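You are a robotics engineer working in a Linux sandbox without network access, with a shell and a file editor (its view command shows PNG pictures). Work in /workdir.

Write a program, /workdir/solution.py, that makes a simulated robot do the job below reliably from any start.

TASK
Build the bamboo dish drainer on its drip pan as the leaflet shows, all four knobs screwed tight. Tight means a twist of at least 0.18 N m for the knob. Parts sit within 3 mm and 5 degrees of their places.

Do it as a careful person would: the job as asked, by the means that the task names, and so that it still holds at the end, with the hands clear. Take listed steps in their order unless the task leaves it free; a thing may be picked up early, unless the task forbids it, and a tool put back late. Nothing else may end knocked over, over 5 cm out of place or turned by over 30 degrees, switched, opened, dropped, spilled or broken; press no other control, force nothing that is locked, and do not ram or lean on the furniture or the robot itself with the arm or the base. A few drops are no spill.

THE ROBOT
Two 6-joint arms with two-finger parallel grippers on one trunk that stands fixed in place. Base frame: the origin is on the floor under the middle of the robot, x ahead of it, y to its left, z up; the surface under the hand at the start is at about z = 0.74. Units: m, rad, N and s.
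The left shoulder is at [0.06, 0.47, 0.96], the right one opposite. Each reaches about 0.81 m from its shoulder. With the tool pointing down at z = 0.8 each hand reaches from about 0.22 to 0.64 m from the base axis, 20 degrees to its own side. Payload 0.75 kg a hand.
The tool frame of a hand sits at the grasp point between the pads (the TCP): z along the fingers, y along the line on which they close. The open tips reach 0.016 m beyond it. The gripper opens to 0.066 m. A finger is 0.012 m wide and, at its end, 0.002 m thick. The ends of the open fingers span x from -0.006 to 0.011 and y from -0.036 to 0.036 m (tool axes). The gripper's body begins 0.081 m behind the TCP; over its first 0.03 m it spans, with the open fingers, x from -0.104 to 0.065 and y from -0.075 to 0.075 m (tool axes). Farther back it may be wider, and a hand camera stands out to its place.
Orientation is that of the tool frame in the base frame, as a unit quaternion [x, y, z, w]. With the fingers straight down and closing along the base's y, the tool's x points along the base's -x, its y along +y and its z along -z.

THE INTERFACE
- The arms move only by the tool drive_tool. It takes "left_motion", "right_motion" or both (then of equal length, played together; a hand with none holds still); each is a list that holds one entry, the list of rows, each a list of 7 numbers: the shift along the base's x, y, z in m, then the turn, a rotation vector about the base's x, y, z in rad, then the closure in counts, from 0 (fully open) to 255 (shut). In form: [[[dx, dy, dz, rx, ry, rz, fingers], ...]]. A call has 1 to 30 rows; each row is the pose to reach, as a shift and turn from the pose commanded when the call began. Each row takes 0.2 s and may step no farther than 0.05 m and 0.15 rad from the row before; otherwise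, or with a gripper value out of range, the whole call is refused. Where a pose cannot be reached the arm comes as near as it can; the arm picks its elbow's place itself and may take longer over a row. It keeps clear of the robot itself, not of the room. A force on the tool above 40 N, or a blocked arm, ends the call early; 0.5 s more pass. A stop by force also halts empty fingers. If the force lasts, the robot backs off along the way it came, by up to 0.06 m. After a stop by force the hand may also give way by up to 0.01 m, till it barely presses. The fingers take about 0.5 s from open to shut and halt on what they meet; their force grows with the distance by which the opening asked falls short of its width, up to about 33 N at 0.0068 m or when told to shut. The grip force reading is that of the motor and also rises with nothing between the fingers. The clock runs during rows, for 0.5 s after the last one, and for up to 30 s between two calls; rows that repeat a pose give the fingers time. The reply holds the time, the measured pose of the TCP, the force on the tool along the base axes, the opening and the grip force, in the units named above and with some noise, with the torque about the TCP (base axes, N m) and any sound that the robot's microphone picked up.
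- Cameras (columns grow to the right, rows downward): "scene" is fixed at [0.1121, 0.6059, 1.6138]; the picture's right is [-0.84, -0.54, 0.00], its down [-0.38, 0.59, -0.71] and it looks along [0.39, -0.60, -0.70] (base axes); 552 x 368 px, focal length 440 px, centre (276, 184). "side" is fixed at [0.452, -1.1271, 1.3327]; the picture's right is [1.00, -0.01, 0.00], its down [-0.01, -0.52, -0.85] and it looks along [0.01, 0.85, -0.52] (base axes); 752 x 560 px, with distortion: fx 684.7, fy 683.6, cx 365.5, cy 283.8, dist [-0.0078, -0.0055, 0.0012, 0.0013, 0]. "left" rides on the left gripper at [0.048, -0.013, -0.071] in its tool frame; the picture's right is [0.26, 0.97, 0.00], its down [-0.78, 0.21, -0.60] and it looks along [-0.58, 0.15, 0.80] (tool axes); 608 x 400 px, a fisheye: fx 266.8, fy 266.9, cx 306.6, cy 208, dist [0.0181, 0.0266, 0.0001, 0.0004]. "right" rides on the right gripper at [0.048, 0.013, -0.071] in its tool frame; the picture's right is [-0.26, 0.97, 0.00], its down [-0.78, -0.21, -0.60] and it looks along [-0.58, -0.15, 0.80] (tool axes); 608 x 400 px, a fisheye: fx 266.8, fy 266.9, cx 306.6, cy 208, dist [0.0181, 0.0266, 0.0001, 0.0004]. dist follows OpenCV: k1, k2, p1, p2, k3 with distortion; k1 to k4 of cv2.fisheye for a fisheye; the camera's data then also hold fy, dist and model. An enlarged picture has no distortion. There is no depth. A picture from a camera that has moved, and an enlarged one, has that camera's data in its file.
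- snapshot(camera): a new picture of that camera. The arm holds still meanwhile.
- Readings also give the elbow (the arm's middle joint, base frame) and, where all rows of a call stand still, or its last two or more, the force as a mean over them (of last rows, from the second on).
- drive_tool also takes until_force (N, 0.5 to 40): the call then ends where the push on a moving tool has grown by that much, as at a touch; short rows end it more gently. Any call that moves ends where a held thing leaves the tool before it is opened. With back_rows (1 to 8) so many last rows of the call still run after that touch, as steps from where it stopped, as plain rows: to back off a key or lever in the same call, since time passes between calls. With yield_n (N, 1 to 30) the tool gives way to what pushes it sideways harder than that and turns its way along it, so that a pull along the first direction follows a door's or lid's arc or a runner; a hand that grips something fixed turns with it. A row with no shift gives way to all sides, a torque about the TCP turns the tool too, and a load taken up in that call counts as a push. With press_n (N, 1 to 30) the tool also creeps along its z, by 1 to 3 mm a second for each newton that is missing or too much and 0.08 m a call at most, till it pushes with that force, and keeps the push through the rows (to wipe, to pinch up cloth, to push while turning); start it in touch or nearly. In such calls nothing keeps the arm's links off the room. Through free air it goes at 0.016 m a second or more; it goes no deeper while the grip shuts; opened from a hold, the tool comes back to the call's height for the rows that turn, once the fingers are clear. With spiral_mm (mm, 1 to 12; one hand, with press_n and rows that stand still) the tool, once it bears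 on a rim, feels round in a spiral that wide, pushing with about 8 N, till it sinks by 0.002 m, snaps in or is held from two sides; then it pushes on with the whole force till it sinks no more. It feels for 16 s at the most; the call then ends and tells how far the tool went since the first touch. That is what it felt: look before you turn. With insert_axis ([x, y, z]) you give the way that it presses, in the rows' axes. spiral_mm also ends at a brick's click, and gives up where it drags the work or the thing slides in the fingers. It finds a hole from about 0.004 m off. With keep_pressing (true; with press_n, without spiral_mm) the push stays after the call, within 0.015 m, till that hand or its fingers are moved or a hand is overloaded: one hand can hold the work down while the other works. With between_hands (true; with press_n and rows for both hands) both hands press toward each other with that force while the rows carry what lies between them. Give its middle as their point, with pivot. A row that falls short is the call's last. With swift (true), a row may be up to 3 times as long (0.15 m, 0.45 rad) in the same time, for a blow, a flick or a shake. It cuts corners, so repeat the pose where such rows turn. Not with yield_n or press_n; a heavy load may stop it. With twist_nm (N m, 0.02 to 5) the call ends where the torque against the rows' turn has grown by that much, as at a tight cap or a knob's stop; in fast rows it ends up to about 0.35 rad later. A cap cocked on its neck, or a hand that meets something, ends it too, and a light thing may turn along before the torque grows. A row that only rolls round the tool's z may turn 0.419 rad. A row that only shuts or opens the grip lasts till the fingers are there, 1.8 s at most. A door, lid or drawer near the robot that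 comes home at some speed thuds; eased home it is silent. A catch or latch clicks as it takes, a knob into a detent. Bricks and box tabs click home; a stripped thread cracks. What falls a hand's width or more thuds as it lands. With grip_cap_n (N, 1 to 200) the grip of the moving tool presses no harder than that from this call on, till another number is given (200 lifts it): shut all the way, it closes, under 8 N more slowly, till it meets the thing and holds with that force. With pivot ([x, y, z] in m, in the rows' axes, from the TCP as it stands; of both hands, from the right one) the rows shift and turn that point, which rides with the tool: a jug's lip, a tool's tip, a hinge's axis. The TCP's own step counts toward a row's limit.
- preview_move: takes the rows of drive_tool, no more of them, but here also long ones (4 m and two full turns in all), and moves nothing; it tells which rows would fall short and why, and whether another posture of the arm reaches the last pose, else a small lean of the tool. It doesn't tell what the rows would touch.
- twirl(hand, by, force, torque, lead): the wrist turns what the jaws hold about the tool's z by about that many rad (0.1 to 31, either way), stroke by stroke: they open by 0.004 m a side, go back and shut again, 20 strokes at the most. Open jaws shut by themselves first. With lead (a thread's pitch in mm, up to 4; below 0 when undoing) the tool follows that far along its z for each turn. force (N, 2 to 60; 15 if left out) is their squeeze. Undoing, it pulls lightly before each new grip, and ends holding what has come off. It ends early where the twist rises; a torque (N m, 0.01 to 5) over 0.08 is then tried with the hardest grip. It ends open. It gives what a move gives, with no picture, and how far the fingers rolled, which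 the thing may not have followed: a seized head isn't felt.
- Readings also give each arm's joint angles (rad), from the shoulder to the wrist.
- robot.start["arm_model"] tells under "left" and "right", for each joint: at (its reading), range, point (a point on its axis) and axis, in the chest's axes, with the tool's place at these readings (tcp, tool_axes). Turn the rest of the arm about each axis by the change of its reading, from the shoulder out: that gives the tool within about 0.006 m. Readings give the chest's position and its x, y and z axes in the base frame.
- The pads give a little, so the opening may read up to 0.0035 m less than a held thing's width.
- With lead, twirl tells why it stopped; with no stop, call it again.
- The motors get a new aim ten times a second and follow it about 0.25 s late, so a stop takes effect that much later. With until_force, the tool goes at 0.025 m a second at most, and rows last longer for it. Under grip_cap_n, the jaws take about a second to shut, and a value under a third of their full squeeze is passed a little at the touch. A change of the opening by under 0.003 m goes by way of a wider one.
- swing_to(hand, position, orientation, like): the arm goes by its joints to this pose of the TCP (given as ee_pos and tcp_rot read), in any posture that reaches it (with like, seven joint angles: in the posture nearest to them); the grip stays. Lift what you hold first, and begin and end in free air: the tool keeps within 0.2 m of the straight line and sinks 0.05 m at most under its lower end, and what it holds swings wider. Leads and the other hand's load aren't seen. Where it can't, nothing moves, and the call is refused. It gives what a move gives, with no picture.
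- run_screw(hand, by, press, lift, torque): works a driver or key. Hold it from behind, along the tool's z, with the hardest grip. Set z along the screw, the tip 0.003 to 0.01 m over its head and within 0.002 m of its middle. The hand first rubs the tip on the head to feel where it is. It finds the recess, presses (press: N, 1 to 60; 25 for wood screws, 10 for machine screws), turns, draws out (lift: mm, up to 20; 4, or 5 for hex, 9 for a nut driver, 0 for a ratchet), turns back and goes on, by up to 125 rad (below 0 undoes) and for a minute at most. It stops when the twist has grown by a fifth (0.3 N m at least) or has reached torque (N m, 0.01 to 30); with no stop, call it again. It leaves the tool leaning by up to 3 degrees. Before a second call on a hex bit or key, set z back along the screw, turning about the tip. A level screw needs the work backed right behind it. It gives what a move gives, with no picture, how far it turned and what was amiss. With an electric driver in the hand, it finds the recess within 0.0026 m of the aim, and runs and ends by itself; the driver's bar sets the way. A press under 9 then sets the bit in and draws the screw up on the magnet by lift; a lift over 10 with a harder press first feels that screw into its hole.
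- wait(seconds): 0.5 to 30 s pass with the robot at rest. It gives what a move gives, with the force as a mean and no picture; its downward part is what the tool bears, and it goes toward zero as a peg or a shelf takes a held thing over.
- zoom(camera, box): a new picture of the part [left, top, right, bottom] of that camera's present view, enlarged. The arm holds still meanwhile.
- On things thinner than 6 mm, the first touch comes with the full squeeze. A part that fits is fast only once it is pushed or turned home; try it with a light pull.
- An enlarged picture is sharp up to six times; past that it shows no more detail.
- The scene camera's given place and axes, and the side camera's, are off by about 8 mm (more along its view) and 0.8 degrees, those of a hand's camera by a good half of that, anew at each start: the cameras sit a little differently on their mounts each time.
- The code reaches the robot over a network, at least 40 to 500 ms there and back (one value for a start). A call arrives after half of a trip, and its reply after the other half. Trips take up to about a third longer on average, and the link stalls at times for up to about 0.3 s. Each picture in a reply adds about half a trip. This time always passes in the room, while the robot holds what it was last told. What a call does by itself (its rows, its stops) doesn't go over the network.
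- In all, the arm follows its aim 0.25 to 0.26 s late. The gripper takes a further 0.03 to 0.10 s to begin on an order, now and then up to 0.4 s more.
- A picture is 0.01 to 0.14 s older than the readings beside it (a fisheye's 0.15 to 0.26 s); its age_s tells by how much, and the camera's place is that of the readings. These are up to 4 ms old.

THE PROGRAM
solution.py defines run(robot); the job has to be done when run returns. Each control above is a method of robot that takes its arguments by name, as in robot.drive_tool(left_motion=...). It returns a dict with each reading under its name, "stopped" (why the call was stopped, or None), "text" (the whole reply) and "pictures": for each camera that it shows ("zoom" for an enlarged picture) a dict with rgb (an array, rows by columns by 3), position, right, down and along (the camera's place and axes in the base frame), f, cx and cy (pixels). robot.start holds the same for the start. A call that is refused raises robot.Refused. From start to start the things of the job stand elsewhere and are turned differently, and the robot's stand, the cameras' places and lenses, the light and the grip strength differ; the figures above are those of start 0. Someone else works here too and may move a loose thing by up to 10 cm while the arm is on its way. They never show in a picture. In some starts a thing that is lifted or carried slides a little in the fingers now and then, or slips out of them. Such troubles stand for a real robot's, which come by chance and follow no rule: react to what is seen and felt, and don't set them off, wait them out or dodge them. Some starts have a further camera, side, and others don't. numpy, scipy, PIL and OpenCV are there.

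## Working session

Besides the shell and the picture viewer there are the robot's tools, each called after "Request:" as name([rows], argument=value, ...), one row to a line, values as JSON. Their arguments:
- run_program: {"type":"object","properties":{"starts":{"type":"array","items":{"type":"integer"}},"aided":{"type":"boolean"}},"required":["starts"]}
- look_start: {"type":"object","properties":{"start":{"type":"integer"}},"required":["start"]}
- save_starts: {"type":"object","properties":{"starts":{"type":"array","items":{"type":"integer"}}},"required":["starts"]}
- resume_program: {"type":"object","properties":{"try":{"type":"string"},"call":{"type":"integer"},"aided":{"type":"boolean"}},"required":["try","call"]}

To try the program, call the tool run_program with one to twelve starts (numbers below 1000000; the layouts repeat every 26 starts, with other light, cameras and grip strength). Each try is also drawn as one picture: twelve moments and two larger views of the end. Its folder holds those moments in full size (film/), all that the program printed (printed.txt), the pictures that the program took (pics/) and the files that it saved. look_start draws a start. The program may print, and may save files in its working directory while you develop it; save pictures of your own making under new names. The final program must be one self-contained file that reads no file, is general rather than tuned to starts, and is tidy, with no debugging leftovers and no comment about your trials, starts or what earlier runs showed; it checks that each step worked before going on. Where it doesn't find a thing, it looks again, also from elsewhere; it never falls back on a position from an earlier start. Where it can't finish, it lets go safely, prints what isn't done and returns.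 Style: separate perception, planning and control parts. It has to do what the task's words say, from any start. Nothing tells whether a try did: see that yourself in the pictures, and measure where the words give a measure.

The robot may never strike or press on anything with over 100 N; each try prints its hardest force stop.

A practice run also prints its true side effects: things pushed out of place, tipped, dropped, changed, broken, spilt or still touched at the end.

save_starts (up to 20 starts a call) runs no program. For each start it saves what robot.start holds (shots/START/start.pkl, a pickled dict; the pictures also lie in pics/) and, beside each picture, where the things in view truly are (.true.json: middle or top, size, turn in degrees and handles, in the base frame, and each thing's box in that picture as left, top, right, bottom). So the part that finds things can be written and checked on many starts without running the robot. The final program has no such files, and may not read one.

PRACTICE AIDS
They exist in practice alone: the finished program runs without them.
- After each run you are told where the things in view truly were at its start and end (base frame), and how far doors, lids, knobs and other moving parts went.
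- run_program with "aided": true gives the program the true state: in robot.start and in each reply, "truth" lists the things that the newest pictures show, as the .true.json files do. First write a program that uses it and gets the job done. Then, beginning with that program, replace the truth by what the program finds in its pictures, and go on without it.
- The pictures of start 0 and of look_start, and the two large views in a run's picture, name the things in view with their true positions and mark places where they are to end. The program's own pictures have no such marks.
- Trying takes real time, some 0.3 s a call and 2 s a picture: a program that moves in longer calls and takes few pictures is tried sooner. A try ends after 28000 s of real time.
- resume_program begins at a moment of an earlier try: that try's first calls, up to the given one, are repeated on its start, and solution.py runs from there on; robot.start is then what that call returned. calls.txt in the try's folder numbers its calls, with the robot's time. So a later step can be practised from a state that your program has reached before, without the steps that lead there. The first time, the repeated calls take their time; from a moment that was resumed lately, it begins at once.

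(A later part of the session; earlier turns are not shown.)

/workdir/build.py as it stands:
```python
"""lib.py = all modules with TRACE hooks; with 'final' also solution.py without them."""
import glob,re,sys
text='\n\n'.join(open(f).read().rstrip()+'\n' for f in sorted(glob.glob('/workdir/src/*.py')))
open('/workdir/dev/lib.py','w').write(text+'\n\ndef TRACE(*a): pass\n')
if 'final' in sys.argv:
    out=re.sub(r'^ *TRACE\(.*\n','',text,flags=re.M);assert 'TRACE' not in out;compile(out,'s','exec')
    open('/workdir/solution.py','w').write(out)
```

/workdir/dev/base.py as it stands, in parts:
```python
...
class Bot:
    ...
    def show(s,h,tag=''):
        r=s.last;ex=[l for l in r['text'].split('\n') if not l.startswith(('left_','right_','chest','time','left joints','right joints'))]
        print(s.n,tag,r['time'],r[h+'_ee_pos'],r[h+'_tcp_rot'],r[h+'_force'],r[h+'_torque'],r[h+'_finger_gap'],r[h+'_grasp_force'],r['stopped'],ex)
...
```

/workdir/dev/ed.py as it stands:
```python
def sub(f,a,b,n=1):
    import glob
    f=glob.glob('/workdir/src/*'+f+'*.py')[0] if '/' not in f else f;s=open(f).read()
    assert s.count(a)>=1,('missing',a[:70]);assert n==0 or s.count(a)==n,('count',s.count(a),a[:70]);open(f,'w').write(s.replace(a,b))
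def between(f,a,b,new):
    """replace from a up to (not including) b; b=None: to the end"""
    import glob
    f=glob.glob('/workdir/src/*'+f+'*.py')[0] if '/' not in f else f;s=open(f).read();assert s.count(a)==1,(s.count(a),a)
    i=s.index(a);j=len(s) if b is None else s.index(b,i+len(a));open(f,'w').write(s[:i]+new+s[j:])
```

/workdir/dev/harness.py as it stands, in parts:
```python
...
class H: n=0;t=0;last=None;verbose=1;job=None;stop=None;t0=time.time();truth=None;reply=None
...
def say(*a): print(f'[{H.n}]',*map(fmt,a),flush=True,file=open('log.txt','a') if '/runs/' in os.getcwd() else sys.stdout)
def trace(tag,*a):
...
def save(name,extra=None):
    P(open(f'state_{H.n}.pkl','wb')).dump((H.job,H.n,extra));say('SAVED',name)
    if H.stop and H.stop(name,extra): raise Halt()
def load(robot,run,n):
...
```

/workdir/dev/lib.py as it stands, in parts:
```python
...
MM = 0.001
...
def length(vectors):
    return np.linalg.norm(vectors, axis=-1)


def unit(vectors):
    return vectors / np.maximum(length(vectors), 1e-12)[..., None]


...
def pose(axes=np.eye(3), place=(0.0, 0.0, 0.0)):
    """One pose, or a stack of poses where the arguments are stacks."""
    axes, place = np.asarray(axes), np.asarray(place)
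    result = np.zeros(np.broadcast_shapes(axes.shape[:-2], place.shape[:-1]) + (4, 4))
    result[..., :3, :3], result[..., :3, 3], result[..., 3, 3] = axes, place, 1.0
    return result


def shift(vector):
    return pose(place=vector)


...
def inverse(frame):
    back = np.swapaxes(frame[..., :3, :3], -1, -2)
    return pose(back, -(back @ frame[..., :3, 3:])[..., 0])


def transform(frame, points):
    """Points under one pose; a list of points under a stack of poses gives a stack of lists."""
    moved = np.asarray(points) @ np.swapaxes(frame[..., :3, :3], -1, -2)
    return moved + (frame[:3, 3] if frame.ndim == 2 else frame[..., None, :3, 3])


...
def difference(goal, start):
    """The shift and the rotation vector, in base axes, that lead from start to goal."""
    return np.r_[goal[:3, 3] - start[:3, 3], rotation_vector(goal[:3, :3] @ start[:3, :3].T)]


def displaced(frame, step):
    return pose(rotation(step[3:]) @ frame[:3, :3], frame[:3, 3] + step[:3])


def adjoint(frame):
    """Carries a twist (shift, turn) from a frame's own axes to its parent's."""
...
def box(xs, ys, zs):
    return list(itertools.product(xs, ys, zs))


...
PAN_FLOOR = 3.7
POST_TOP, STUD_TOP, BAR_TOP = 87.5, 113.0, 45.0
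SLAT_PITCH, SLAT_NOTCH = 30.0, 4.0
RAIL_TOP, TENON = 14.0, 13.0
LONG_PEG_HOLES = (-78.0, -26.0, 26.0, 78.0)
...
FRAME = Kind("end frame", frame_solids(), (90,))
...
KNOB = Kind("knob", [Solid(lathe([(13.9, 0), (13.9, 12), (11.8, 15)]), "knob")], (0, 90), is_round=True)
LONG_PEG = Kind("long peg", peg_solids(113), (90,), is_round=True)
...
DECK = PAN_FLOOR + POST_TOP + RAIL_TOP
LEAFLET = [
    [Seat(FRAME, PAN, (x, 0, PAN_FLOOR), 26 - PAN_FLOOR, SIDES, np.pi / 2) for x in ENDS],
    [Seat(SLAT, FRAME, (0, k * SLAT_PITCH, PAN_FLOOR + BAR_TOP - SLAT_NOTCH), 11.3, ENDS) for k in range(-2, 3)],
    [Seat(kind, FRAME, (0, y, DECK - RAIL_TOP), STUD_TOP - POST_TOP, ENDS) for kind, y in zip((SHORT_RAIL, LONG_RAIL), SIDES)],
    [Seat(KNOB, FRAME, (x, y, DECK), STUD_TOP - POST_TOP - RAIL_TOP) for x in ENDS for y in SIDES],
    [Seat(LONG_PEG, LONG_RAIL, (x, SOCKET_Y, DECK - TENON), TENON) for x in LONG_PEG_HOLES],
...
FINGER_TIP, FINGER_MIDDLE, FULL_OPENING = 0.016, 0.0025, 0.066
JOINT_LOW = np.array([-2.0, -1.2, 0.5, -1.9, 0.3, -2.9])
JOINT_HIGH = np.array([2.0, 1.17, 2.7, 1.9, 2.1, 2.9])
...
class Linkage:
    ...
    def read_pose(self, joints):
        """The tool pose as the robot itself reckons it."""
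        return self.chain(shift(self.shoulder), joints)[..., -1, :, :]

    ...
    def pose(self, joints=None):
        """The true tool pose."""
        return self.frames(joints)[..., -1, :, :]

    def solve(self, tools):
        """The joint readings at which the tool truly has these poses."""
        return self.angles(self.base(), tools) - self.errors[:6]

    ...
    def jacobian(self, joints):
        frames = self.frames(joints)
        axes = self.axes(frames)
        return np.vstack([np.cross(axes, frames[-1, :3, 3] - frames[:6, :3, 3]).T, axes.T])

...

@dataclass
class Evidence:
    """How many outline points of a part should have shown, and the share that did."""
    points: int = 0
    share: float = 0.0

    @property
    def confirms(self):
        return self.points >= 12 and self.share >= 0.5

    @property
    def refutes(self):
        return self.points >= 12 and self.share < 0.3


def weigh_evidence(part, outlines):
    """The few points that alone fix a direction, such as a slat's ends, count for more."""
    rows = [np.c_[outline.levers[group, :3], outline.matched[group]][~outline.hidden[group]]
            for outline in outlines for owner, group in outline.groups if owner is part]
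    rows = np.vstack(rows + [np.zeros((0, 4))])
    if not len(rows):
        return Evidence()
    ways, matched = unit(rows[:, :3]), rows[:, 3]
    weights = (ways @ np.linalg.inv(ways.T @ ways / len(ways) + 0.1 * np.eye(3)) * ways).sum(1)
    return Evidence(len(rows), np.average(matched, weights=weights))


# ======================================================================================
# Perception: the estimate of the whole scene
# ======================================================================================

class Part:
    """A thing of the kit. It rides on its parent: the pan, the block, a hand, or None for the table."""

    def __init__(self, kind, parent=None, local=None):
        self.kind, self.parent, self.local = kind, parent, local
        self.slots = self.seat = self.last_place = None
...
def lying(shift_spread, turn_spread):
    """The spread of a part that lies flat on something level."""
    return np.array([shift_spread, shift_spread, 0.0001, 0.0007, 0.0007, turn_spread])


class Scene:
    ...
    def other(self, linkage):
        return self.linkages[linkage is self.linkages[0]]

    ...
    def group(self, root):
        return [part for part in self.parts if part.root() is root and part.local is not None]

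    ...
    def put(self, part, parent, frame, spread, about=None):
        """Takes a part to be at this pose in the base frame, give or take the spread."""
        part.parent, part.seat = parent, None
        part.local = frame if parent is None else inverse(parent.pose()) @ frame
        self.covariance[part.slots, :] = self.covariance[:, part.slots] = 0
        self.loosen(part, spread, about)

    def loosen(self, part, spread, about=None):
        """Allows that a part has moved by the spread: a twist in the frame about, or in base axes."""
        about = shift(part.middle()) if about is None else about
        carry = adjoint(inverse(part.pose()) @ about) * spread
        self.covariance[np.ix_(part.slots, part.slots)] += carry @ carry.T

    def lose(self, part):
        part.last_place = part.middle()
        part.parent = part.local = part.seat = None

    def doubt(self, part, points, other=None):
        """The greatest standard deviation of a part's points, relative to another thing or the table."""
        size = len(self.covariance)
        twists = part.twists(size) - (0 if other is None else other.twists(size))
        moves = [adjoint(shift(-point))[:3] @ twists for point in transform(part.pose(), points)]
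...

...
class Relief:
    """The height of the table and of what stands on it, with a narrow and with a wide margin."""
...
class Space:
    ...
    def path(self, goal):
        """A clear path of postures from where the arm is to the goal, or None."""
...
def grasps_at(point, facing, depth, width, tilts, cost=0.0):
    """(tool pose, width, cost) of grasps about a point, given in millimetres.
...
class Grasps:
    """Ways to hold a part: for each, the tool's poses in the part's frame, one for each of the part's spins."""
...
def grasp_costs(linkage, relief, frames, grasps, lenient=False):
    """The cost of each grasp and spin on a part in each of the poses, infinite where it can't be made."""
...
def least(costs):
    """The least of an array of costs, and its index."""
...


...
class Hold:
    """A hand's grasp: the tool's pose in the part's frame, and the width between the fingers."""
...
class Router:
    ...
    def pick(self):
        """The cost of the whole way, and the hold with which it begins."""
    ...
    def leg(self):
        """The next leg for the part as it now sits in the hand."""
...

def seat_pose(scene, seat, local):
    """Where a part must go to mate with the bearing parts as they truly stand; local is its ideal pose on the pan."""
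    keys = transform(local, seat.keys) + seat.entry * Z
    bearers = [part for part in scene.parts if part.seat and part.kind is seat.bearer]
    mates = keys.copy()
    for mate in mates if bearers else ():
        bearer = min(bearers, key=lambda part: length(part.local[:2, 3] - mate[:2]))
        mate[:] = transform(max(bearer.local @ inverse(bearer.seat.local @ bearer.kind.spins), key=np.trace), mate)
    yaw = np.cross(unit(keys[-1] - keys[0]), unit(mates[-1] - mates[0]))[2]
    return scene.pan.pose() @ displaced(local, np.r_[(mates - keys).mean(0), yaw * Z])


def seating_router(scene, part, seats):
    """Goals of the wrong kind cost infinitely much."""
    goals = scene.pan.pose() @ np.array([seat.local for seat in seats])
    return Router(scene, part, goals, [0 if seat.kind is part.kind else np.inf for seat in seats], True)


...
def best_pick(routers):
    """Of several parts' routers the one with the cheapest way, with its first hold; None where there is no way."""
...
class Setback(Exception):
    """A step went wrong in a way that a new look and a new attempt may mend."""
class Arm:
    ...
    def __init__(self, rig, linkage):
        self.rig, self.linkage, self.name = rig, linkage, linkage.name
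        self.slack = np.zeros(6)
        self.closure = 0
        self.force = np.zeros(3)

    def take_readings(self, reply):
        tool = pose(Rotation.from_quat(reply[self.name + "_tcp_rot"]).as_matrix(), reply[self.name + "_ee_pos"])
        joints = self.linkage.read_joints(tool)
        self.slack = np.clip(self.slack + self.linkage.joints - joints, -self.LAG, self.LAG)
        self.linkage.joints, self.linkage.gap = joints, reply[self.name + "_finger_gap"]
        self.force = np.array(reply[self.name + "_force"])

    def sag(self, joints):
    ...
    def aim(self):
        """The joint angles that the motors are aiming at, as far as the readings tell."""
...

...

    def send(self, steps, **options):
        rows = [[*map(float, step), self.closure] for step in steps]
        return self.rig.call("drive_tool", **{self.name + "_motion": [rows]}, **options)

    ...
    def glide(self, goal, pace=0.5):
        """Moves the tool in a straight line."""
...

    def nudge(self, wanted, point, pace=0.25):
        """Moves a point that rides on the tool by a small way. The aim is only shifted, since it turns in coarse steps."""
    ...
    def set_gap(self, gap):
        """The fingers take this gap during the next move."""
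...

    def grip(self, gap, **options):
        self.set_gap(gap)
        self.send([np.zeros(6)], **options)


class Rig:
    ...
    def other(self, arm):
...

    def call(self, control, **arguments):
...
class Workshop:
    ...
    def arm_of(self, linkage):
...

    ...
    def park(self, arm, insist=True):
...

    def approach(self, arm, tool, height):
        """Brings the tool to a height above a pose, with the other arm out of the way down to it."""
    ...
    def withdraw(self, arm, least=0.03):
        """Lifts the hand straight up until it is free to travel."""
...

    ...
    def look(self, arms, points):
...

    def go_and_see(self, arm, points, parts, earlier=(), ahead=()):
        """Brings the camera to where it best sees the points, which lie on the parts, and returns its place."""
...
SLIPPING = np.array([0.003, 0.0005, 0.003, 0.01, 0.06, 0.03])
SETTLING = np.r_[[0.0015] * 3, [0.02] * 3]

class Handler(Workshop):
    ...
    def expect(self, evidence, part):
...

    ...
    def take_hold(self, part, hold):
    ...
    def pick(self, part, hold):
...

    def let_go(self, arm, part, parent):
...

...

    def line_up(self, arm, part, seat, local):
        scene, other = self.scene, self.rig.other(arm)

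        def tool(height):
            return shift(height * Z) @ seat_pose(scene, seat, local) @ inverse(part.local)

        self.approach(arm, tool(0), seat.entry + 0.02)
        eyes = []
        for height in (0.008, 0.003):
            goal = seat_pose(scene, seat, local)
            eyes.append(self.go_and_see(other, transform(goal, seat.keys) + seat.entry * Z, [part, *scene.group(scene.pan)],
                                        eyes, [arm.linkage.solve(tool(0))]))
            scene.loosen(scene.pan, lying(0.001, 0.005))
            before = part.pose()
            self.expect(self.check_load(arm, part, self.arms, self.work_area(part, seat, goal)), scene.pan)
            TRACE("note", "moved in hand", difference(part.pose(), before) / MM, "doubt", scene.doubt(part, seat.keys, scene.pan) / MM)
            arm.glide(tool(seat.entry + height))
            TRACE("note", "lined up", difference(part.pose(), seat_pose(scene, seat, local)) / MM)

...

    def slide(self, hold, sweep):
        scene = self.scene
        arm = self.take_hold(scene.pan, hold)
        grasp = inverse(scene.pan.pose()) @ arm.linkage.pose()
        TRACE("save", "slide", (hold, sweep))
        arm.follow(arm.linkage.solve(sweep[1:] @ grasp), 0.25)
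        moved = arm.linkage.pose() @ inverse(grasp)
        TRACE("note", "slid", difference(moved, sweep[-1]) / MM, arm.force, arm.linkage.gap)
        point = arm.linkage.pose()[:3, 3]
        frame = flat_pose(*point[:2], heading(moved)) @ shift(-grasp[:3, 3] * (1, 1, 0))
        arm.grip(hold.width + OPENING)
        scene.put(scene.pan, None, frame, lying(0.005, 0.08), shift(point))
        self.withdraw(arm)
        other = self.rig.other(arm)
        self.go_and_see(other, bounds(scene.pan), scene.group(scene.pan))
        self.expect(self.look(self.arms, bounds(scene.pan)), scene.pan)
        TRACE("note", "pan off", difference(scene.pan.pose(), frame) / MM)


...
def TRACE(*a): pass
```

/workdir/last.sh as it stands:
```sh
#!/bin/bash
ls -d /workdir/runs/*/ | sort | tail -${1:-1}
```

```bash
cd /workdir; grep -v "SAVED\|settle\|look" $(./last.sh)/log.txt | cut -c1-230
```

```text
[408]    lowered to 0.0125 [-0.2 1.0 11.8 3.3 7.7 1.8] [1.0 -2.6 1.6]
[409]    lowered to 0.01 [-0.2 0.9 11.7 7.1 10.0 1.3] [-4.0 7.8 -0.5]
[410]    lowered to 0.007 [0.3 -0.2 6.5 10.8 14.2 1.5] [-4.3 6.4 0.4]
[411]    lowered to 0.004 [0.2 -1.5 6.1 5.3 9.8 2.0] [1.1 -2.0 -0.1]
[412]    lowered to 0.002 [0.2 -1.2 5.5 3.5 7.6 0.5] [2.3 -5.1 9.2]
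[412] down tcp [0.0 -2.3 24.2] axis [1.2 -3.4] q6 -1.068 gap 0.0258 [2.3 -5.1 9.2] Tz -0.000 33.1 685
[413] stroke tcp [-1.3 -2.5 22.8] axis [6.6 -11.6] q6 2.891 gap 0.0258 [-0.8 1.2 2.4] Tz -0.041 33.5 688.3
[414] seen [0.2 -1.2 5.5 3.5 7.6 0.5]
[416]   back tcp [0.1 -1.1 20.7] axis [5.0 -13.9] q6 0.973 gap 0.0408 [0.1 -0.2 0.5] Tz -0.030 0.1 692
[417]   back tcp [-0.4 -0.2 17.5] axis [5.3 -13.3] q6 -0.956 gap 0.0408 [1.8 -2.2 0.7] Tz -0.009 0.2 693.8
[418]   back tcp [0.5 0.5 17.4] axis [8.1 -9.2] q6 -2.891 gap 0.0408 [-1.3 1.9 -1.1] Tz 0.040 0 695.7
[419]   nudge tcp [0.1 0.7 25.8] axis [1.5 -0.6] q6 -2.893 gap 0.0408 [-1.7 3.4 -2.0] Tz 0.040 0 696.9
[420]   nudge tcp [0.0 0.9 24.8] axis [1.4 -0.5] q6 -2.896 gap 0.0408 [4.8 -6.7 -0.5] Tz -0.010 0.1 698
[421]   closed tcp [-0.5 1.0 23.3] axis [1.5 -0.2] q6 -2.899 gap 0.0269 [4.5 -5.7 -0.4] Tz 0.000 9.6 700
[422] stroke tcp [-0.8 -0.8 27.0] axis [4.1 -0.3] q6 2.889 gap 0.0264 [1.6 -3.1 -0.7] Tz -0.029 10 704.4
[423] seen [0.1 -1.2 5.5 3.5 7.6 0.5]
[425]   back tcp [-2.2 1.0 25.7] axis [2.9 9.4] q6 0.971 gap 0.0403 [-0.9 1.1 -0.9] Tz -0.020 0.1 708.1
[426]   back tcp [-3.0 -0.3 27.1] axis [-1.6 2.7] q6 -0.963 gap 0.0403 [-1.8 0.5 -0.5] Tz 0.030 0.1 709.9
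[427]   back tcp [-2.0 -0.6 27.2] axis [3.4 3.2] q6 -2.902 gap 0.0403 [2.6 -3.8 1.1] Tz -0.019 0.1 711.7
[428]   nudge tcp [-1.5 -1.6 25.7] axis [7.4 -1.6] q6 -2.904 gap 0.0403 [1.7 -3.1 1.2] Tz -0.019 0.1 712.8
[429]   nudge tcp [-0.3 -0.5 25.3] axis [7.4 -1.8] q6 -2.903 gap 0.0403 [2.6 -2.9 1.5] Tz -0.040 0 713.9
[430]   closed tcp [-1.2 0.7 21.4] axis [6.6 -3.3] q6 -2.900 gap 0.0269 [0.2 -2.9 -0.1] Tz 0.030 9.4 715.9
[431] stroke tcp [-1.4 0.3 22.6] axis [4.2 0.0] q6 2.883 gap 0.0262 [-0.4 0.1 0.8] Tz -0.070 10 720.6
[432] seen [0.1 -1.2 5.5 3.5 7.6 0.5]
[434]   back tcp [0.6 0.6 24.1] axis [3.8 -4.4] q6 -2.892 gap 0.0403 [2.0 -3.6 0.1] Tz -0.030 0.1 726.3
[435]   nudge tcp [0.8 0.4 24.7] axis [2.6 -6.0] q6 -2.895 gap 0.0403 [-3.8 5.2 -0.5] Tz 0.040 0 727.3
[436]   closed tcp [-0.9 -0.2 25.4] axis [2.0 -3.2] q6 -2.894 gap 0.0266 [-1.5 2.8 0.8] Tz 0.010 9.2 729.4
[437] stroke tcp [0.5 -1.5 25.3] axis [4.6 -4.7] q6 2.887 gap 0.0262 [0.4 -0.6 1.0] Tz -0.020 9.9 733.2
[438] seen [-0.3 -0.2 2.0 58.7 -10.9 -0.5]
[440]   back tcp [1.1 -0.9 23.9] axis [3.6 -4.2] q6 -2.898 gap 0.0403 [0.0 0.2 0.4] Tz -0.010 0 739
[441]   nudge tcp [-0.1 0.7 21.8] axis [-0.3 1.1] q6 -2.905 gap 0.0403 [3.5 -5.4 0.0] Tz -0.040 0.1 740
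[442]   closed tcp [-1.0 0.4 21.7] axis [-1.4 -0.5] q6 -2.906 gap 0.027 [-0.1 -0.6 -0.7] Tz 0.030 10.3 742.1
[443] stroke tcp [-0.4 -0.9 21.5] axis [4.8 1.9] q6 2.883 gap 0.0262 [1.9 -3.6 0.4] Tz -0.019 9.5 746.3
[444] seen [-0.8 -0.8 1.9 65.2 -9.3 0.5]
[446]   back tcp [-0.2 0.4 20.0] axis [1.0 2.5] q6 -2.895 gap 0.0403 [3.2 -2.8 0.2] Tz -0.010 0.1 752
[447]   nudge tcp [0.1 -0.4 22.2] axis [2.5 1.5] q6 -2.899 gap 0.0403 [-2.8 4.9 -1.6] Tz 0.010 0.1 753
[448]   closed tcp [-0.3 -1.0 23.2] axis [2.5 1.3] q6 -2.896 gap 0.0267 [-2.9 3.6 0.6] Tz -0.010 9.7 755.1
[449] stroke tcp [0.4 -1.1 23.4] axis [4.1 -0.2] q6 2.886 gap 0.0262 [1.9 -3.3 0.4] Tz -0.029 9.9 758.9
[450] seen [-1.1 -1.0 1.5 69.5 12.0 -0.6]
[452]   back tcp [-0.2 0.3 20.2] axis [5.3 2.3] q6 -2.904 gap 0.0403 [-1.5 2.2 -1.5] Tz -0.001 0.2 764.6
[453]   closed tcp [-0.5 -0.8 21.1] axis [4.7 -2.0] q6 -2.907 gap 0.0267 [0.8 -0.9 0.4] Tz 0.020 10.1 767
[454] stroke tcp [2.2 -1.3 24.9] axis [10.2 -0.3] q6 2.881 gap 0.0269 [3.0 -4.7 0.8] Tz -0.119 11.2 771
[455] seen [-0.2 -0.7 4.1 44.1 31.4 0.6]
[457]   back tcp [0.8 -1.5 23.3] axis [4.7 -2.7] q6 -2.895 gap 0.0406 [-0.1 -1.1 -0.1] Tz 0.010 0 776.7
[458]   nudge tcp [-0.2 -0.0 21.7] axis [2.5 1.4] q6 -2.898 gap 0.0406 [4.6 -7.2 -0.9] Tz -0.010 0.1 777.7
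[459]   nudge tcp [-0.4 0.7 22.0] axis [-2.5 4.6] q6 -2.896 gap 0.0406 [-1.1 2.3 -2.0] Tz 0.010 0 778.8
[460]   nudge tcp [-0.4 0.9 22.8] axis [-1.4 6.3] q6 -2.896 gap 0.0406 [-2.1 1.6 -2.5] Tz 0.030 0 779.8
[461]   closed tcp [-0.3 -0.0 24.9] axis [1.2 6.9] q6 -2.898 gap 0.0264 [-1.7 3.5 -1.0] Tz -0.031 9.9 781.9
[462] CALL drive_tool stopped in row 3 (left hand): the held thing left the tool; the commanded pose is now the measured one ['stopped in row 3 (left hand): the held thing left the tool; the commanded pose is now the measured one'
[462] stroke tcp [-7.6 -5.9 27.2] axis [-6.9 -2.7] q6 -2.036 gap 0.0154 [0.9 -2.7 1.1] Tz -0.021 0.6 783.6
[463] seen [-2.2 0.9 0.8 -40.1 52.8 -2.6]
[465]   back tcp [-6.1 -4.5 27.0] axis [-8.4 -1.9] q6 -1.000 gap 0.04 [-2.4 4.6 -0.6] Tz 0.021 0 787
[466]   nudge tcp [3.7 -0.3 23.1] axis [0.7 -13.0] q6 -0.981 gap 0.04 [0.1 -2.0 1.9] Tz -0.000 0.2 788.2
[467]   nudge tcp [-0.8 0.5 18.2] axis [-5.4 -4.5] q6 -0.985 gap 0.04 [2.8 -3.6 1.1] Tz -0.021 0.1 789.3
[468]   nudge tcp [-0.8 -0.2 18.9] axis [-3.4 -6.5] q6 -0.984 gap 0.04 [-4.6 6.4 -0.1] Tz 0.001 0.1 790.3
[469] closed tcp [-0.2 -0.5 19.0] axis [-3.5 -6.5] q6 -0.986 gap 0.0266 [-3.6 4.3 0.3] Tz -0.019 4.8 792.4
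[470]   tighten tcp [-0.1 -0.5 19.0] axis [-3.2 -7.1] q6 -0.969 gap 0.0266 [-1.4 3.8 0.7] Tz -0.080 5.3 793.6
[471]   tighten tcp [-0.0 -0.5 18.9] axis [-2.9 -6.1] q6 -0.940 gap 0.0266 [-1.5 2.0 2.4] Tz -0.110 5.2 794.9
[472]   tighten tcp [0.1 -0.5 18.9] axis [-2.6 -7.0] q6 -0.915 gap 0.0267 [-1.8 2.8 1.2] Tz -0.090 5.5 796.1
[473]   tighten tcp [-1.2 -0.4 18.8] axis [-5.1 -1.4] q6 -0.716 gap 0.0274 [-3.6 2.2 3.6] Tz -0.129 8.1 798
[474] closed tcp [-1.3 -0.3 18.8] axis [-6.9 0.6] q6 -0.712 gap 0.0272 [-0.6 1.2 2.3] Tz -0.120 9.6 799.5
[475]   tighten tcp [-1.3 -0.3 18.8] axis [-6.2 1.7] q6 -0.684 gap 0.0272 [-5.3 6.9 1.6] Tz -0.100 10.3 800.8
[476]   tighten tcp [-1.1 -0.4 18.6] axis [-5.6 0.4] q6 -0.648 gap 0.0269 [-1.6 2.5 5.1] Tz -0.060 9.8 802.5
[477]   tighten tcp [-1.3 -0.2 18.5] axis [-7.0 -0.2] q6 -0.620 gap 0.0267 [-1.6 0.7 5.1] Tz -0.092 9.8 804.2
[478]   tighten tcp [-1.3 0.2 18.4] axis [-6.1 2.1] q6 -0.427 gap 0.0259 [-0.3 0.2 4.9] Tz -0.111 9.5 806.1
[479] closed tcp [-1.2 0.3 18.4] axis [-8.4 0.3] q6 -0.419 gap 0.0258 [-2.2 2.7 4.1] Tz -0.080 19.2 807.1
[480]   tighten tcp [-1.2 0.3 18.3] axis [-7.7 1.9] q6 -0.407 gap 0.0258 [-1.8 1.0 4.0] Tz -0.190 19.2 808.4
[481]   tighten tcp [-1.1 0.5 18.3] axis [-7.1 0.8] q6 -0.373 gap 0.0258 [-0.5 -0.8 5.9] Tz -0.211 18.9 809.6
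[482]   tighten tcp [-1.0 0.5 18.2] axis [-8.5 0.3] q6 -0.342 gap 0.0258 [-2.1 -0.2 5.6] Tz -0.210 18.2 810.9
[483]   tighten tcp [0.0 1.7 18.3] axis [-10.1 4.3] q6 -0.150 gap 0.0251 [-3.4 4.7 1.9] Tz -0.293 19.9 813.2
[484] closed tcp [0.1 1.7 18.3] axis [-10.0 4.1] q6 -0.144 gap 0.025 [-1.6 1.1 4.4] Tz -0.253 32.4 814.8
[485]   tighten tcp [0.2 1.8 18.3] axis [-9.6 3.6] q6 -0.128 gap 0.025 [-1.1 0.3 4.9] Tz -0.364 32.1 816
[486]   tighten tcp [0.5 1.8 18.3] axis [-9.2 2.7] q6 -0.101 gap 0.025 [-0.5 -0.5 5.4] Tz -0.373 32.9 817.2
[487]   tighten tcp [0.8 1.7 18.4] axis [-10.5 2.7] q6 -0.075 gap 0.025 [-1.1 0.4 5.0] Tz -0.451 33 818.5
[488]   tighten tcp [1.9 2.4 18.3] axis [-9.1 2.3] q6 0.105 gap 0.025 [-3.9 6.6 0.9] Tz -0.570 31.8 820.3
```

```bash
cd /workdir/dev && cat > e1.py <<'E'
from ed import *
sub('b_kit','87.5, 113.0, 45.0','88.0, 113.0, 45.0')
sub('b_kit','STUD_TOP - POST_TOP - RAIL_TOP)','STUD_TOP - POST_TOP - RAIL_TOP)')
sub('b_kit','RAIL_TOP, TENON = 14.0, 13.0','RAIL_TOP, TENON, THREAD = 14.0, 13.0, 5.0')
sub('g_con','''    def grip(self, gap, **options):
        self.set_gap(gap)
        self.send([np.zeros(6)], **options)
''','''    def easing(self):
        """The shift of the aim that takes the slack out of the joints, so that a jolt won't move the tool."""
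        step = -self.linkage.jacobian(self.linkage.joints)[:3] @ self.slack
        self.slack = np.zeros(6)
        return step

    def grip(self, gap, **options):
        step, before = np.r_[self.easing(), 0, 0, 0], self.closure
        self.set_gap(gap)
        self.send([step, step], [before, self.closure], **options)

    def stroke(self, step, gap, angle, stride=0.4, **options):
        """Shifts the aim, sets the fingers and rolls the tool; tells whether the roll was cut short."""
        axis, before = self.linkage.read_pose(self.aim())[:3, 2], self.closure
        rolls = np.linspace(0, angle, int(abs(angle) / stride) + 2)
        self.set_gap(gap)
        reply = self.send([np.r_[step, roll * axis] for roll in (0, *rolls)], [before] + [self.closure] * len(rolls), **options)
        self.slack = np.zeros(6)
        return bool(reply["stopped"])
''')
sub('g_con','''    def send(self, steps, **options):
        rows = [[*map(float, step), self.closure] for step in steps]''','''    def send(self, steps, closures=None, **options):
        rows = [[*map(float, step), closure] for step, closure in zip(steps, closures or itertools.repeat(self.closure))]''')
sub('g_con','''        self.force = np.zeros(3)
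''','''        self.force, self.twist = np.zeros(3), 0.0
''')
sub('g_con','''        self.force = np.array(reply[self.name + "_force"])
''','''        self.force, self.twist = np.array(reply[self.name + "_force"]), -tool[:3, 2] @ reply[self.name + "_torque"]
''')
sub('d_per','''    def lose(self, part):''','''    def sway(self, angle):
        """Allows that the frames have leant in their sockets, and the rest of the rack with them."""
        together = np.zeros(len(self.covariance))
        for part in self.parts:
            if part.seat:
                twist = np.r_[0, 0, 0, Y] if part.kind is FRAME else np.r_[min(part.local[2, 3], 0.1) * X, 0, 0, 0]
                together[part.slots] = adjoint(inverse(part.local)) @ twist * angle
                self.loosen(part, np.r_[[0.02] * 3, 0.15, 0.3, 0.15] * angle, self.pan.pose() @ shift(part.local[:3, 3]))
        self.covariance += np.outer(together, together)

    def lose(self, part):''')
between('i_ha','    def line_up(','    def slide(','''    def sight(self, fitting, eyes):
        """Measures a part against its seat, by the hand's own camera and by the other from a fresh side."""
        scene, part, seat = self.scene, fitting.part, fitting.seat
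        arm = self.arm_of(part.parent)
        eyes.append(self.go_and_see(self.rig.other(arm), fitting.mates(), [part, *scene.group(scene.pan)], eyes[-1:],
                                    [arm.linkage.solve(fitting.tool(0))]))
        before = part.pose()
        evidence = self.look(self.arms, fitting.area())
        self.expect(evidence, scene.pan)
        self.expect(evidence, part)
        TRACE("note", "moved in hand", difference(part.pose(), before) / MM, "doubt", scene.doubt(part, seat.keys, scene.pan) / MM)

    def unsettle(self, part):
        """Allows for what may have moved while a part was carried or pressed against the rack."""
        self.scene.loosen(part, SLIPPING, part.parent.pose())
        self.scene.loosen(self.scene.pan, lying(0.0015, 0.008))
        self.scene.sway(0.015)

    def lower(self, fitting, height):
        arm = self.arm_of(fitting.part.parent)
        arm.nudge(height * Z - fitting.offsets().mean(0), fitting.part.pose()[:3, 3])
        TRACE("note", "lowered to", height / MM, fitting.offsets() / MM, arm.force)
        return fitting.offsets()[:, 2].mean() - height

    def enter(self, fitting, depth):
        """Lines a part up just above its seat and lowers it to the depth; tells whether nothing held it up."""
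        arm, entry = self.arm_of(fitting.part.parent), fitting.seat.entry
        arm.glide(fitting.tool(entry + 0.006))
        for height in (0.0045, 0.0035, 0.003, 0.0025, 0.002):
            self.lower(fitting, entry + height)
            if length(fitting.offsets()[:, :2].mean(0)) < 0.0005:
                break
        heights = np.linspace(entry - 0.002, depth - 0.0015, int((entry - depth) / 0.007) + 2)
        return all(self.lower(fitting, height) < 0.005 for height in heights)

    def fit(self, part, seat, frame):
        arm, scene = self.arm_of(part.parent), self.scene
        fitting = Fitting(scene, part, seat, inverse(scene.pan.pose()) @ frame)
        depth = THREAD * MM * (part.kind is KNOB)
        self.approach(arm, fitting.tool(0), seat.entry + 0.02)
        self.unsettle(part)
        eyes = []
        self.sight(fitting, eyes)
        for attempt in range(5):
            arm.glide(fitting.tool(seat.entry + 0.012))
            self.sight(fitting, eyes)
            TRACE("save", "lined", fitting)
            entered = self.enter(fitting, depth)
            self.unsettle(part)
            self.expect(self.look(self.arms, fitting.area()), part)
            TRACE("note", "seen", entered, fitting.offsets() / MM)
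            if fitting.offsets()[:, 2].max() < (depth + seat.entry) / 2 - 0.001:
                break
        else:
            raise Setback(f"the {part} doesn't go in")
        if part.kind is KNOB:
            self.screw(arm, fitting)
        else:
            self.let_go(arm, part, scene.pan)
        self.look(self.arms, fitting.area())
        TRACE("note", "released", fitting.offsets() / MM, difference(part.pose(), fitting.goal())[3:] / MM)
        part.seat = seat
        self.withdraw(arm)

    def screw(self, arm, fitting):
        """Runs a knob down its thread stroke by stroke, and tightens it."""
        scene, knob, linkage = self.scene, fitting.part, arm.linkage
        scene.put(knob, scene.pan, knob.pose(), SETTLING)
        turned, snug = 0.0, False

        def offset():
            tips = max(THREAD - turned / (2 * np.pi), 2.5) * MM
            return fitting.goal()[:3, 3] + (tips + FINGER_TIP) * Z - linkage.pose()[:3, 3]

        for _ in range(14):
            start = linkage.joints[5]
            if snug:
                for _ in range(6):
                    arm.stroke(0 * Z, 0, 0.1, 0.05, grip_cap_n=200)
                    TRACE("note", "tighten", arm.twist, offset() / MM, linkage.gap, linkage.joints[5])
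                    if arm.twist > TIGHT:
                        break
                if arm.twist > TIGHT:
                    break
            else:
                snug = arm.stroke(0.5 * offset(), 0, JOINT_HIGH[5] - start, grip_cap_n=22, twist_nm=0.13)
                TRACE("note", "stroke", arm.twist, offset() / MM, linkage.gap, linkage.joints[5], linkage.pose()[:2, 2] / MM)
            turned += linkage.joints[5] - start
            arm.stroke(0 * Z, 0.04, (-1 if snug else JOINT_LOW[5]) - linkage.joints[5])
            TRACE("note", "back", offset() / MM, linkage.pose()[:2, 2] / MM)
            for _ in range(3):
                if length(offset()) > 0.0018:
                    arm.nudge(offset(), linkage.pose()[:3, 3])
                    arm.grip(0.04)
                    TRACE("note", "nudged", offset() / MM)
        arm.grip(0.04)
        scene.put(knob, scene.pan, fitting.goal(), SETTLING)
        scene.loosen(scene.pan, lying(0.003, 0.02))
        scene.sway(0.015)

''')
sub('i_ha','SETTLING = np.r_','TIGHT = 0.32\nSETTLING = np.r_')
between('f_gr','def seat_pose(','def seating_router(','''@dataclass
class Fitting:
    """A part on its way into a seat; local is its ideal pose on the pan."""
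    scene: Scene
    part: Part
    seat: Seat
    local: np.ndarray

    def goal(self):
        """Where the part must go to mate with the bearing parts as they truly stand."""
        keys = transform(self.local, self.seat.keys) + self.seat.entry * Z
        bearers = [part for part in self.scene.parts if part.seat and part.kind is self.seat.bearer]
        mates = keys.copy()
        for mate in mates if bearers else ():
            bearer = min(bearers, key=lambda part: length(part.local[:2, 3] - mate[:2]))
            moved = max(bearer.local @ inverse(bearer.seat.local @ bearer.kind.spins), key=np.trace)
            mate[:2] = transform(moved, mate)[:2]
        yaw = np.cross(unit(keys[-1] - keys[0]), unit(mates[-1] - mates[0]))[2]
        return self.scene.pan.pose() @ displaced(self.local, np.r_[(mates - keys).mean(0), yaw * Z])

    def tool(self, height):
        return shift(height * Z) @ self.goal() @ inverse(self.part.local)

    def mates(self):
        return transform(self.goal(), self.seat.keys) + self.seat.entry * Z

    def offsets(self):
        return transform(self.part.pose(), self.seat.keys) - transform(self.goal(), self.seat.keys)

    def area(self):
        """Points that span what a picture of the fitting should show."""
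        around = np.array(box((-0.03, 0.03), (-0.03, 0.03), (-0.04, 0)))
        return np.vstack([transform(self.part.pose(), self.part.kind.bounds), *(mate + around for mate in self.mates())])


''')
E
python3 e1.py; cd ..; python3 build.py; cat > solution.py <<'E'
import sys; sys.path.insert(0,'/workdir/dev')
from harness import *
def run(robot):
    job,(part,seat,local)=load(robot,'019_start2',407);h=job.hands;S=job.scene;arm=h.arm_of(part.parent);L=arm.linkage
    try:
        h.fit(part,seat,S.pan.pose()@local);save('knob')
        for k in range(2):
            seats=[s for s in LEAFLET[4] if not any(p.seat is s for p in S.parts)]
            r,hold=best_pick([seating_router(S,p,seats) for p in S.parts if p.kind is LONG_PEG and not p.seat]);trace('op','pick',r.part,hold)
            h.pick(r.part,hold);leg=r.leg();h.fit(r.part,seats[leg.goal],leg.frame);save('peg')
        h.park(h.arms[0])
        G=Grasps(np.eye(4)[None],grasps_at((0,85,DECK-7),np.eye(4),7,22,(0,))+grasps_at((90,85,DECK-7),np.eye(4),7,22,(0,)));c,i=least(grasp_costs(L,Relief([]),S.pan.pose()[None],G)[0,:2]);hold=Hold(L,G.tools[i],.022)
        h.take_hold(S.pan,hold);T=L.pose()
        for d in ((0,.03),(0,.06),(0,.10),(0,.15),(0,.1),(0,.05),(.03,.05),(0,.05)):
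            g=shift([*d,0])@T;arm.glide(g,.25);h.rig.call('snapshot',camera='scene');say(d,difference(L.pose(),g)*1e3,arm.force,arm.twist,L.gap,[(t['centre'],t['yaw']) for t in H.truth if t['name']=='drip pan'])
    except Exception: say(traceback.format_exc()[-600:])
E
```

```text
(no output)
```

Request:
resume_program(try="019_start2", call=407, aided=true)

```text
start 2: the program ran to its end; ended at 918 s after 104 calls; force stops 0; side effects: dishrack long0 is still touched; picture: runs/022_start2/film.png
truly, at the start (base frame, m): drip pan middle [0.541, -0.16, 0.753], turned -96.0 degrees; end frame middle [0.554, -0.39, 0.75], turned -94.0 degrees; end frame middle [0.618, -0.562, 0.75], turned -91.0 degrees; slat middle [0.523, 0.027, 0.748], turned -3.0 degrees; slat middle [0.506, 0.07, 0.748], turned 0.0 degrees; slat middle [0.514, 0.108, 0.748], turned 4.0 degrees; slat middle [0.509, 0.153, 0.748], turned -3.0 degrees; slat middle [0.503, 0.195, 0.748], turned 2.0 degrees; four-peg rail middle [0.413, 0.328, 0.747], turned 18.0 degrees; long peg middle [0.385, -0.41, 0.803], turned -97.0 degrees; long peg middle [0.38, -0.451, 0.803], turned -97.0 degrees; long peg middle [0.375, -0.493, 0.803], turned -97.0 degrees; long peg middle [0.37, -0.535, 0.803], turned -97.0 degrees; three-peg rail middle [0.333, -0.074, 0.747], turned -92.0 degrees; short peg middle [0.341, -0.425, 0.786], turned -97.0 degrees; short peg middle [0.336, -0.467, 0.786], turned -97.0 degrees
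truly, at the end (base frame, m): drip pan middle [0.481, -0.073, 0.753], turned -96.0 degrees; end frame middle [0.493, 0.041, 0.8], turned 84.0 degrees; end frame middle [0.469, -0.188, 0.801], turned -96.0 degrees; slat middle [0.451, -0.071, 0.793], turned 84.0 degrees; slat middle [0.481, -0.074, 0.793], turned 84.0 degrees; slat middle [0.421, -0.067, 0.793], turned -96.0 degrees; slat middle [0.454, -0.067, 0.809], turned -97.0 degrees; slat middle [0.543, -0.08, 0.797], turned -97.0 degrees; four-peg rail middle [0.397, -0.065, 0.839], turned 84.0 degrees; long peg middle [0.373, -0.16, 0.923], turned 114.0 degrees; long peg middle [0.38, -0.451, 0.803], turned -97.0 degrees; long peg middle [0.375, -0.493, 0.803], turned -97.0 degrees; long peg middle [0.37, -0.535, 0.803], turned -97.0 degrees; three-peg rail middle [0.565, -0.083, 0.839], turned -96.0 degrees; short peg middle [0.341, -0.425, 0.786], turned -97.0 degrees; short peg middle [0.336, -0.467, 0.786], turned -97.0 degrees
```

```bash
cd /workdir; grep -v "SAVED\|settle\|look" $(./last.sh)/log.txt | cut -c1-200
```

```text
[411]    moved in hand [-3.8 -0.9 5.2 -3.4 39.8 0.1] doubt 0.4576
[415]    moved in hand [-0.0 -0.1 -0.1 0.2 -1.0 -0.4] doubt 0.4317
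[417]    lowered to 15.5 [0.1 -0.8 16.4] [0.8 -1.7 1.2]
[418]    lowered to 14.5 [0.1 -1.6 15.9] [0.9 -2.0 8.0]
[419]    lowered to 14 [0.3 -1.2 15.7] [2.7 -5.8 10.4]
[420]    lowered to 13.5 [0.3 -1.2 15.7] [2.9 -6.2 9.8]
[421]    lowered to 13 [0.5 -0.9 15.7] [3.1 -5.5 11.4]
[422]    lowered to 9 [1.3 -1.4 14.5] [2.0 -4.6 16.2]
[424]    seen False [5.0 0.3 11.0]
[428]    moved in hand [-0.0 0.2 -0.3 -8.9 24.7 -4.2] doubt 0.239
[430]    lowered to 15.5 [1.3 -0.3 13.8] [2.4 -5.1 -0.1]
[431]    lowered to 14.5 [0.4 0.8 11.9] [4.0 -5.1 -0.4]
[432]    lowered to 14 [-0.4 0.5 12.5] [-1.8 3.9 -2.2]
[433]    lowered to 13.5 [0.2 -0.4 14.5] [-2.1 4.2 -1.6]
[434]    lowered to 9 [0.0 -0.6 10.7] [2.0 -4.0 0.4]
[435]    lowered to 3.5 [0.4 -0.5 6.0] [1.3 -3.4 10.7]
[437]    seen True [0.5 0.5 5.1]
[438]    stroke 0.06755 [3.5 1.3 1.3] 0.0261 2.878 [114.1 -18.4]
[439]    back [8.6 2.4 3.3] [114.2 -10.4]
[441]    nudged [-2.7 -2.3 0.9]
[443]    nudged [-4.0 -1.3 -1.6]
[445]    nudged [-2.1 -0.0 -1.5]
[446]    stroke -0.01905 [-1.3 -2.6 3.4] 0 2.891 [113.3 -0.0]
[447]    back [-0.7 -2.2 1.5] [111.7 -3.3]
[449]    nudged [-2.2 -0.3 -1.0]
[451]    nudged [0.5 1.1 -1.1]
[452]    stroke 0.00172 [1.0 0.8 1.2] 0 2.888 [112.0 -7.9]
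[453]    back [0.1 1.5 -0.8] [112.5 -9.3]
[454]    stroke -0.02671 [0.9 0.3 0.5] 0 2.891 [108.4 -6.6]
[455]    back [-0.3 0.5 0.9] [114.1 -9.2]
[456]    stroke -0.003733 [1.5 -1.0 3.5] 0 2.896 [107.5 -4.4]
[457]    back [0.3 1.2 1.2] [109.1 -13.6]
[458]    stroke 0.004517 [1.4 -1.3 3.6] 0 2.884 [104.1 -6.2]
[459]    back [-0.1 -0.4 0.7] [103.0 -11.7]
[460]    stroke -0.0148 [0.3 -1.0 0.4] 0 2.891 [101.3 -8.0]
[461]    back [-0.1 0.4 -1.1] [101.6 -13.2]
[462]    stroke 0.006916 [0.3 -0.2 1.2] 0 2.881 [101.0 -13.3]
[463]    back [0.9 -1.2 1.0] [98.1 -7.9]
[464]    stroke 0.004342 [-1.1 -0.1 -0.3] 0 2.888 [104.1 -11.0]
[465]    back [-1.0 -0.2 0.5] [104.5 -12.7]
[466]    stroke -0.006613 [0.2 -1.3 0.9] 0 2.883 [101.2 -7.2]
[467]    back [-0.5 1.6 -2.7] [101.9 -16.5]
[469]    nudged [0.6 -0.7 0.9]
[470]    stroke -0.0142 [-0.1 -1.1 1.8] 0 2.884 [106.2 -11.4]
[471]    back [0.1 -2.1 3.4] [103.8 -6.8]
[473]    nudged [-0.1 -0.4 -2.0]
[475]    nudged [-0.7 0.9 -3.2]
[477]    nudged [-0.9 1.4 -3.1]
[478]    stroke -0.01626 [1.5 0.8 1.2] 0 2.893 [104.2 -11.5]
[479]    back [1.4 0.9 0.8] [102.8 -11.5]
[481]    nudged [-1.2 1.1 -2.5]
[483]    nudged [-1.0 0.9 -0.6]
[484]    stroke 0.007782 [0.8 -1.4 4.6] 0 2.892 [100.8 -9.7]
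[485]    back [0.4 -0.8 3.4] [99.2 -13.4]
[487]    nudged [0.5 -0.9 2.0]
[489]    nudged [0.2 -0.1 0.2]
[490]    stroke 0.03586 [-1.2 0.7 -2.4] 0 2.892 [100.7 -14.4]
[491]    back [-0.3 0.5 -2.2] [98.8 -13.5]
[493]    nudged [-0.6 1.1 -1.4]
[495]    nudged [-0.3 0.0 1.2]
[498]    released [0.0 0.0 0.0] [-0.0 0.0 0.0]
[499] OP pick long peg (0.38,-0.41,-97) R0/0 t 892 real 189 cpu 3
[505]    closed 0.0115 0.013
[511] ent call last):
  File "solution.py", line 10, in run
    h.pick(r.part,hold);leg=r.leg();h.fit(r.part,seats[leg.goal],leg.frame);save('peg')
                                    ~~~~~^^^^^^^^^^^^^^^^^^^^^^^^^^^^^^^^^^
  File "/workdir/dev/lib.py", line 2099, in fit
    self.sight(fitting, eyes)
    ~~~~~~~~~~^^^^^^^^^^^^^^^
  File "/workdir/dev/lib.py", line 2065, in sight
    self.expect(evidence, scene.pan)
    ~~~~~~~~~~~^^^^^^^^^^^^^^^^^^^^^
  File "/workdir/dev/lib.py", line 1988, in expect
    raise Setback(f"the {part} is not where it was")
lib.Setback: the drip pan is not where it was
```

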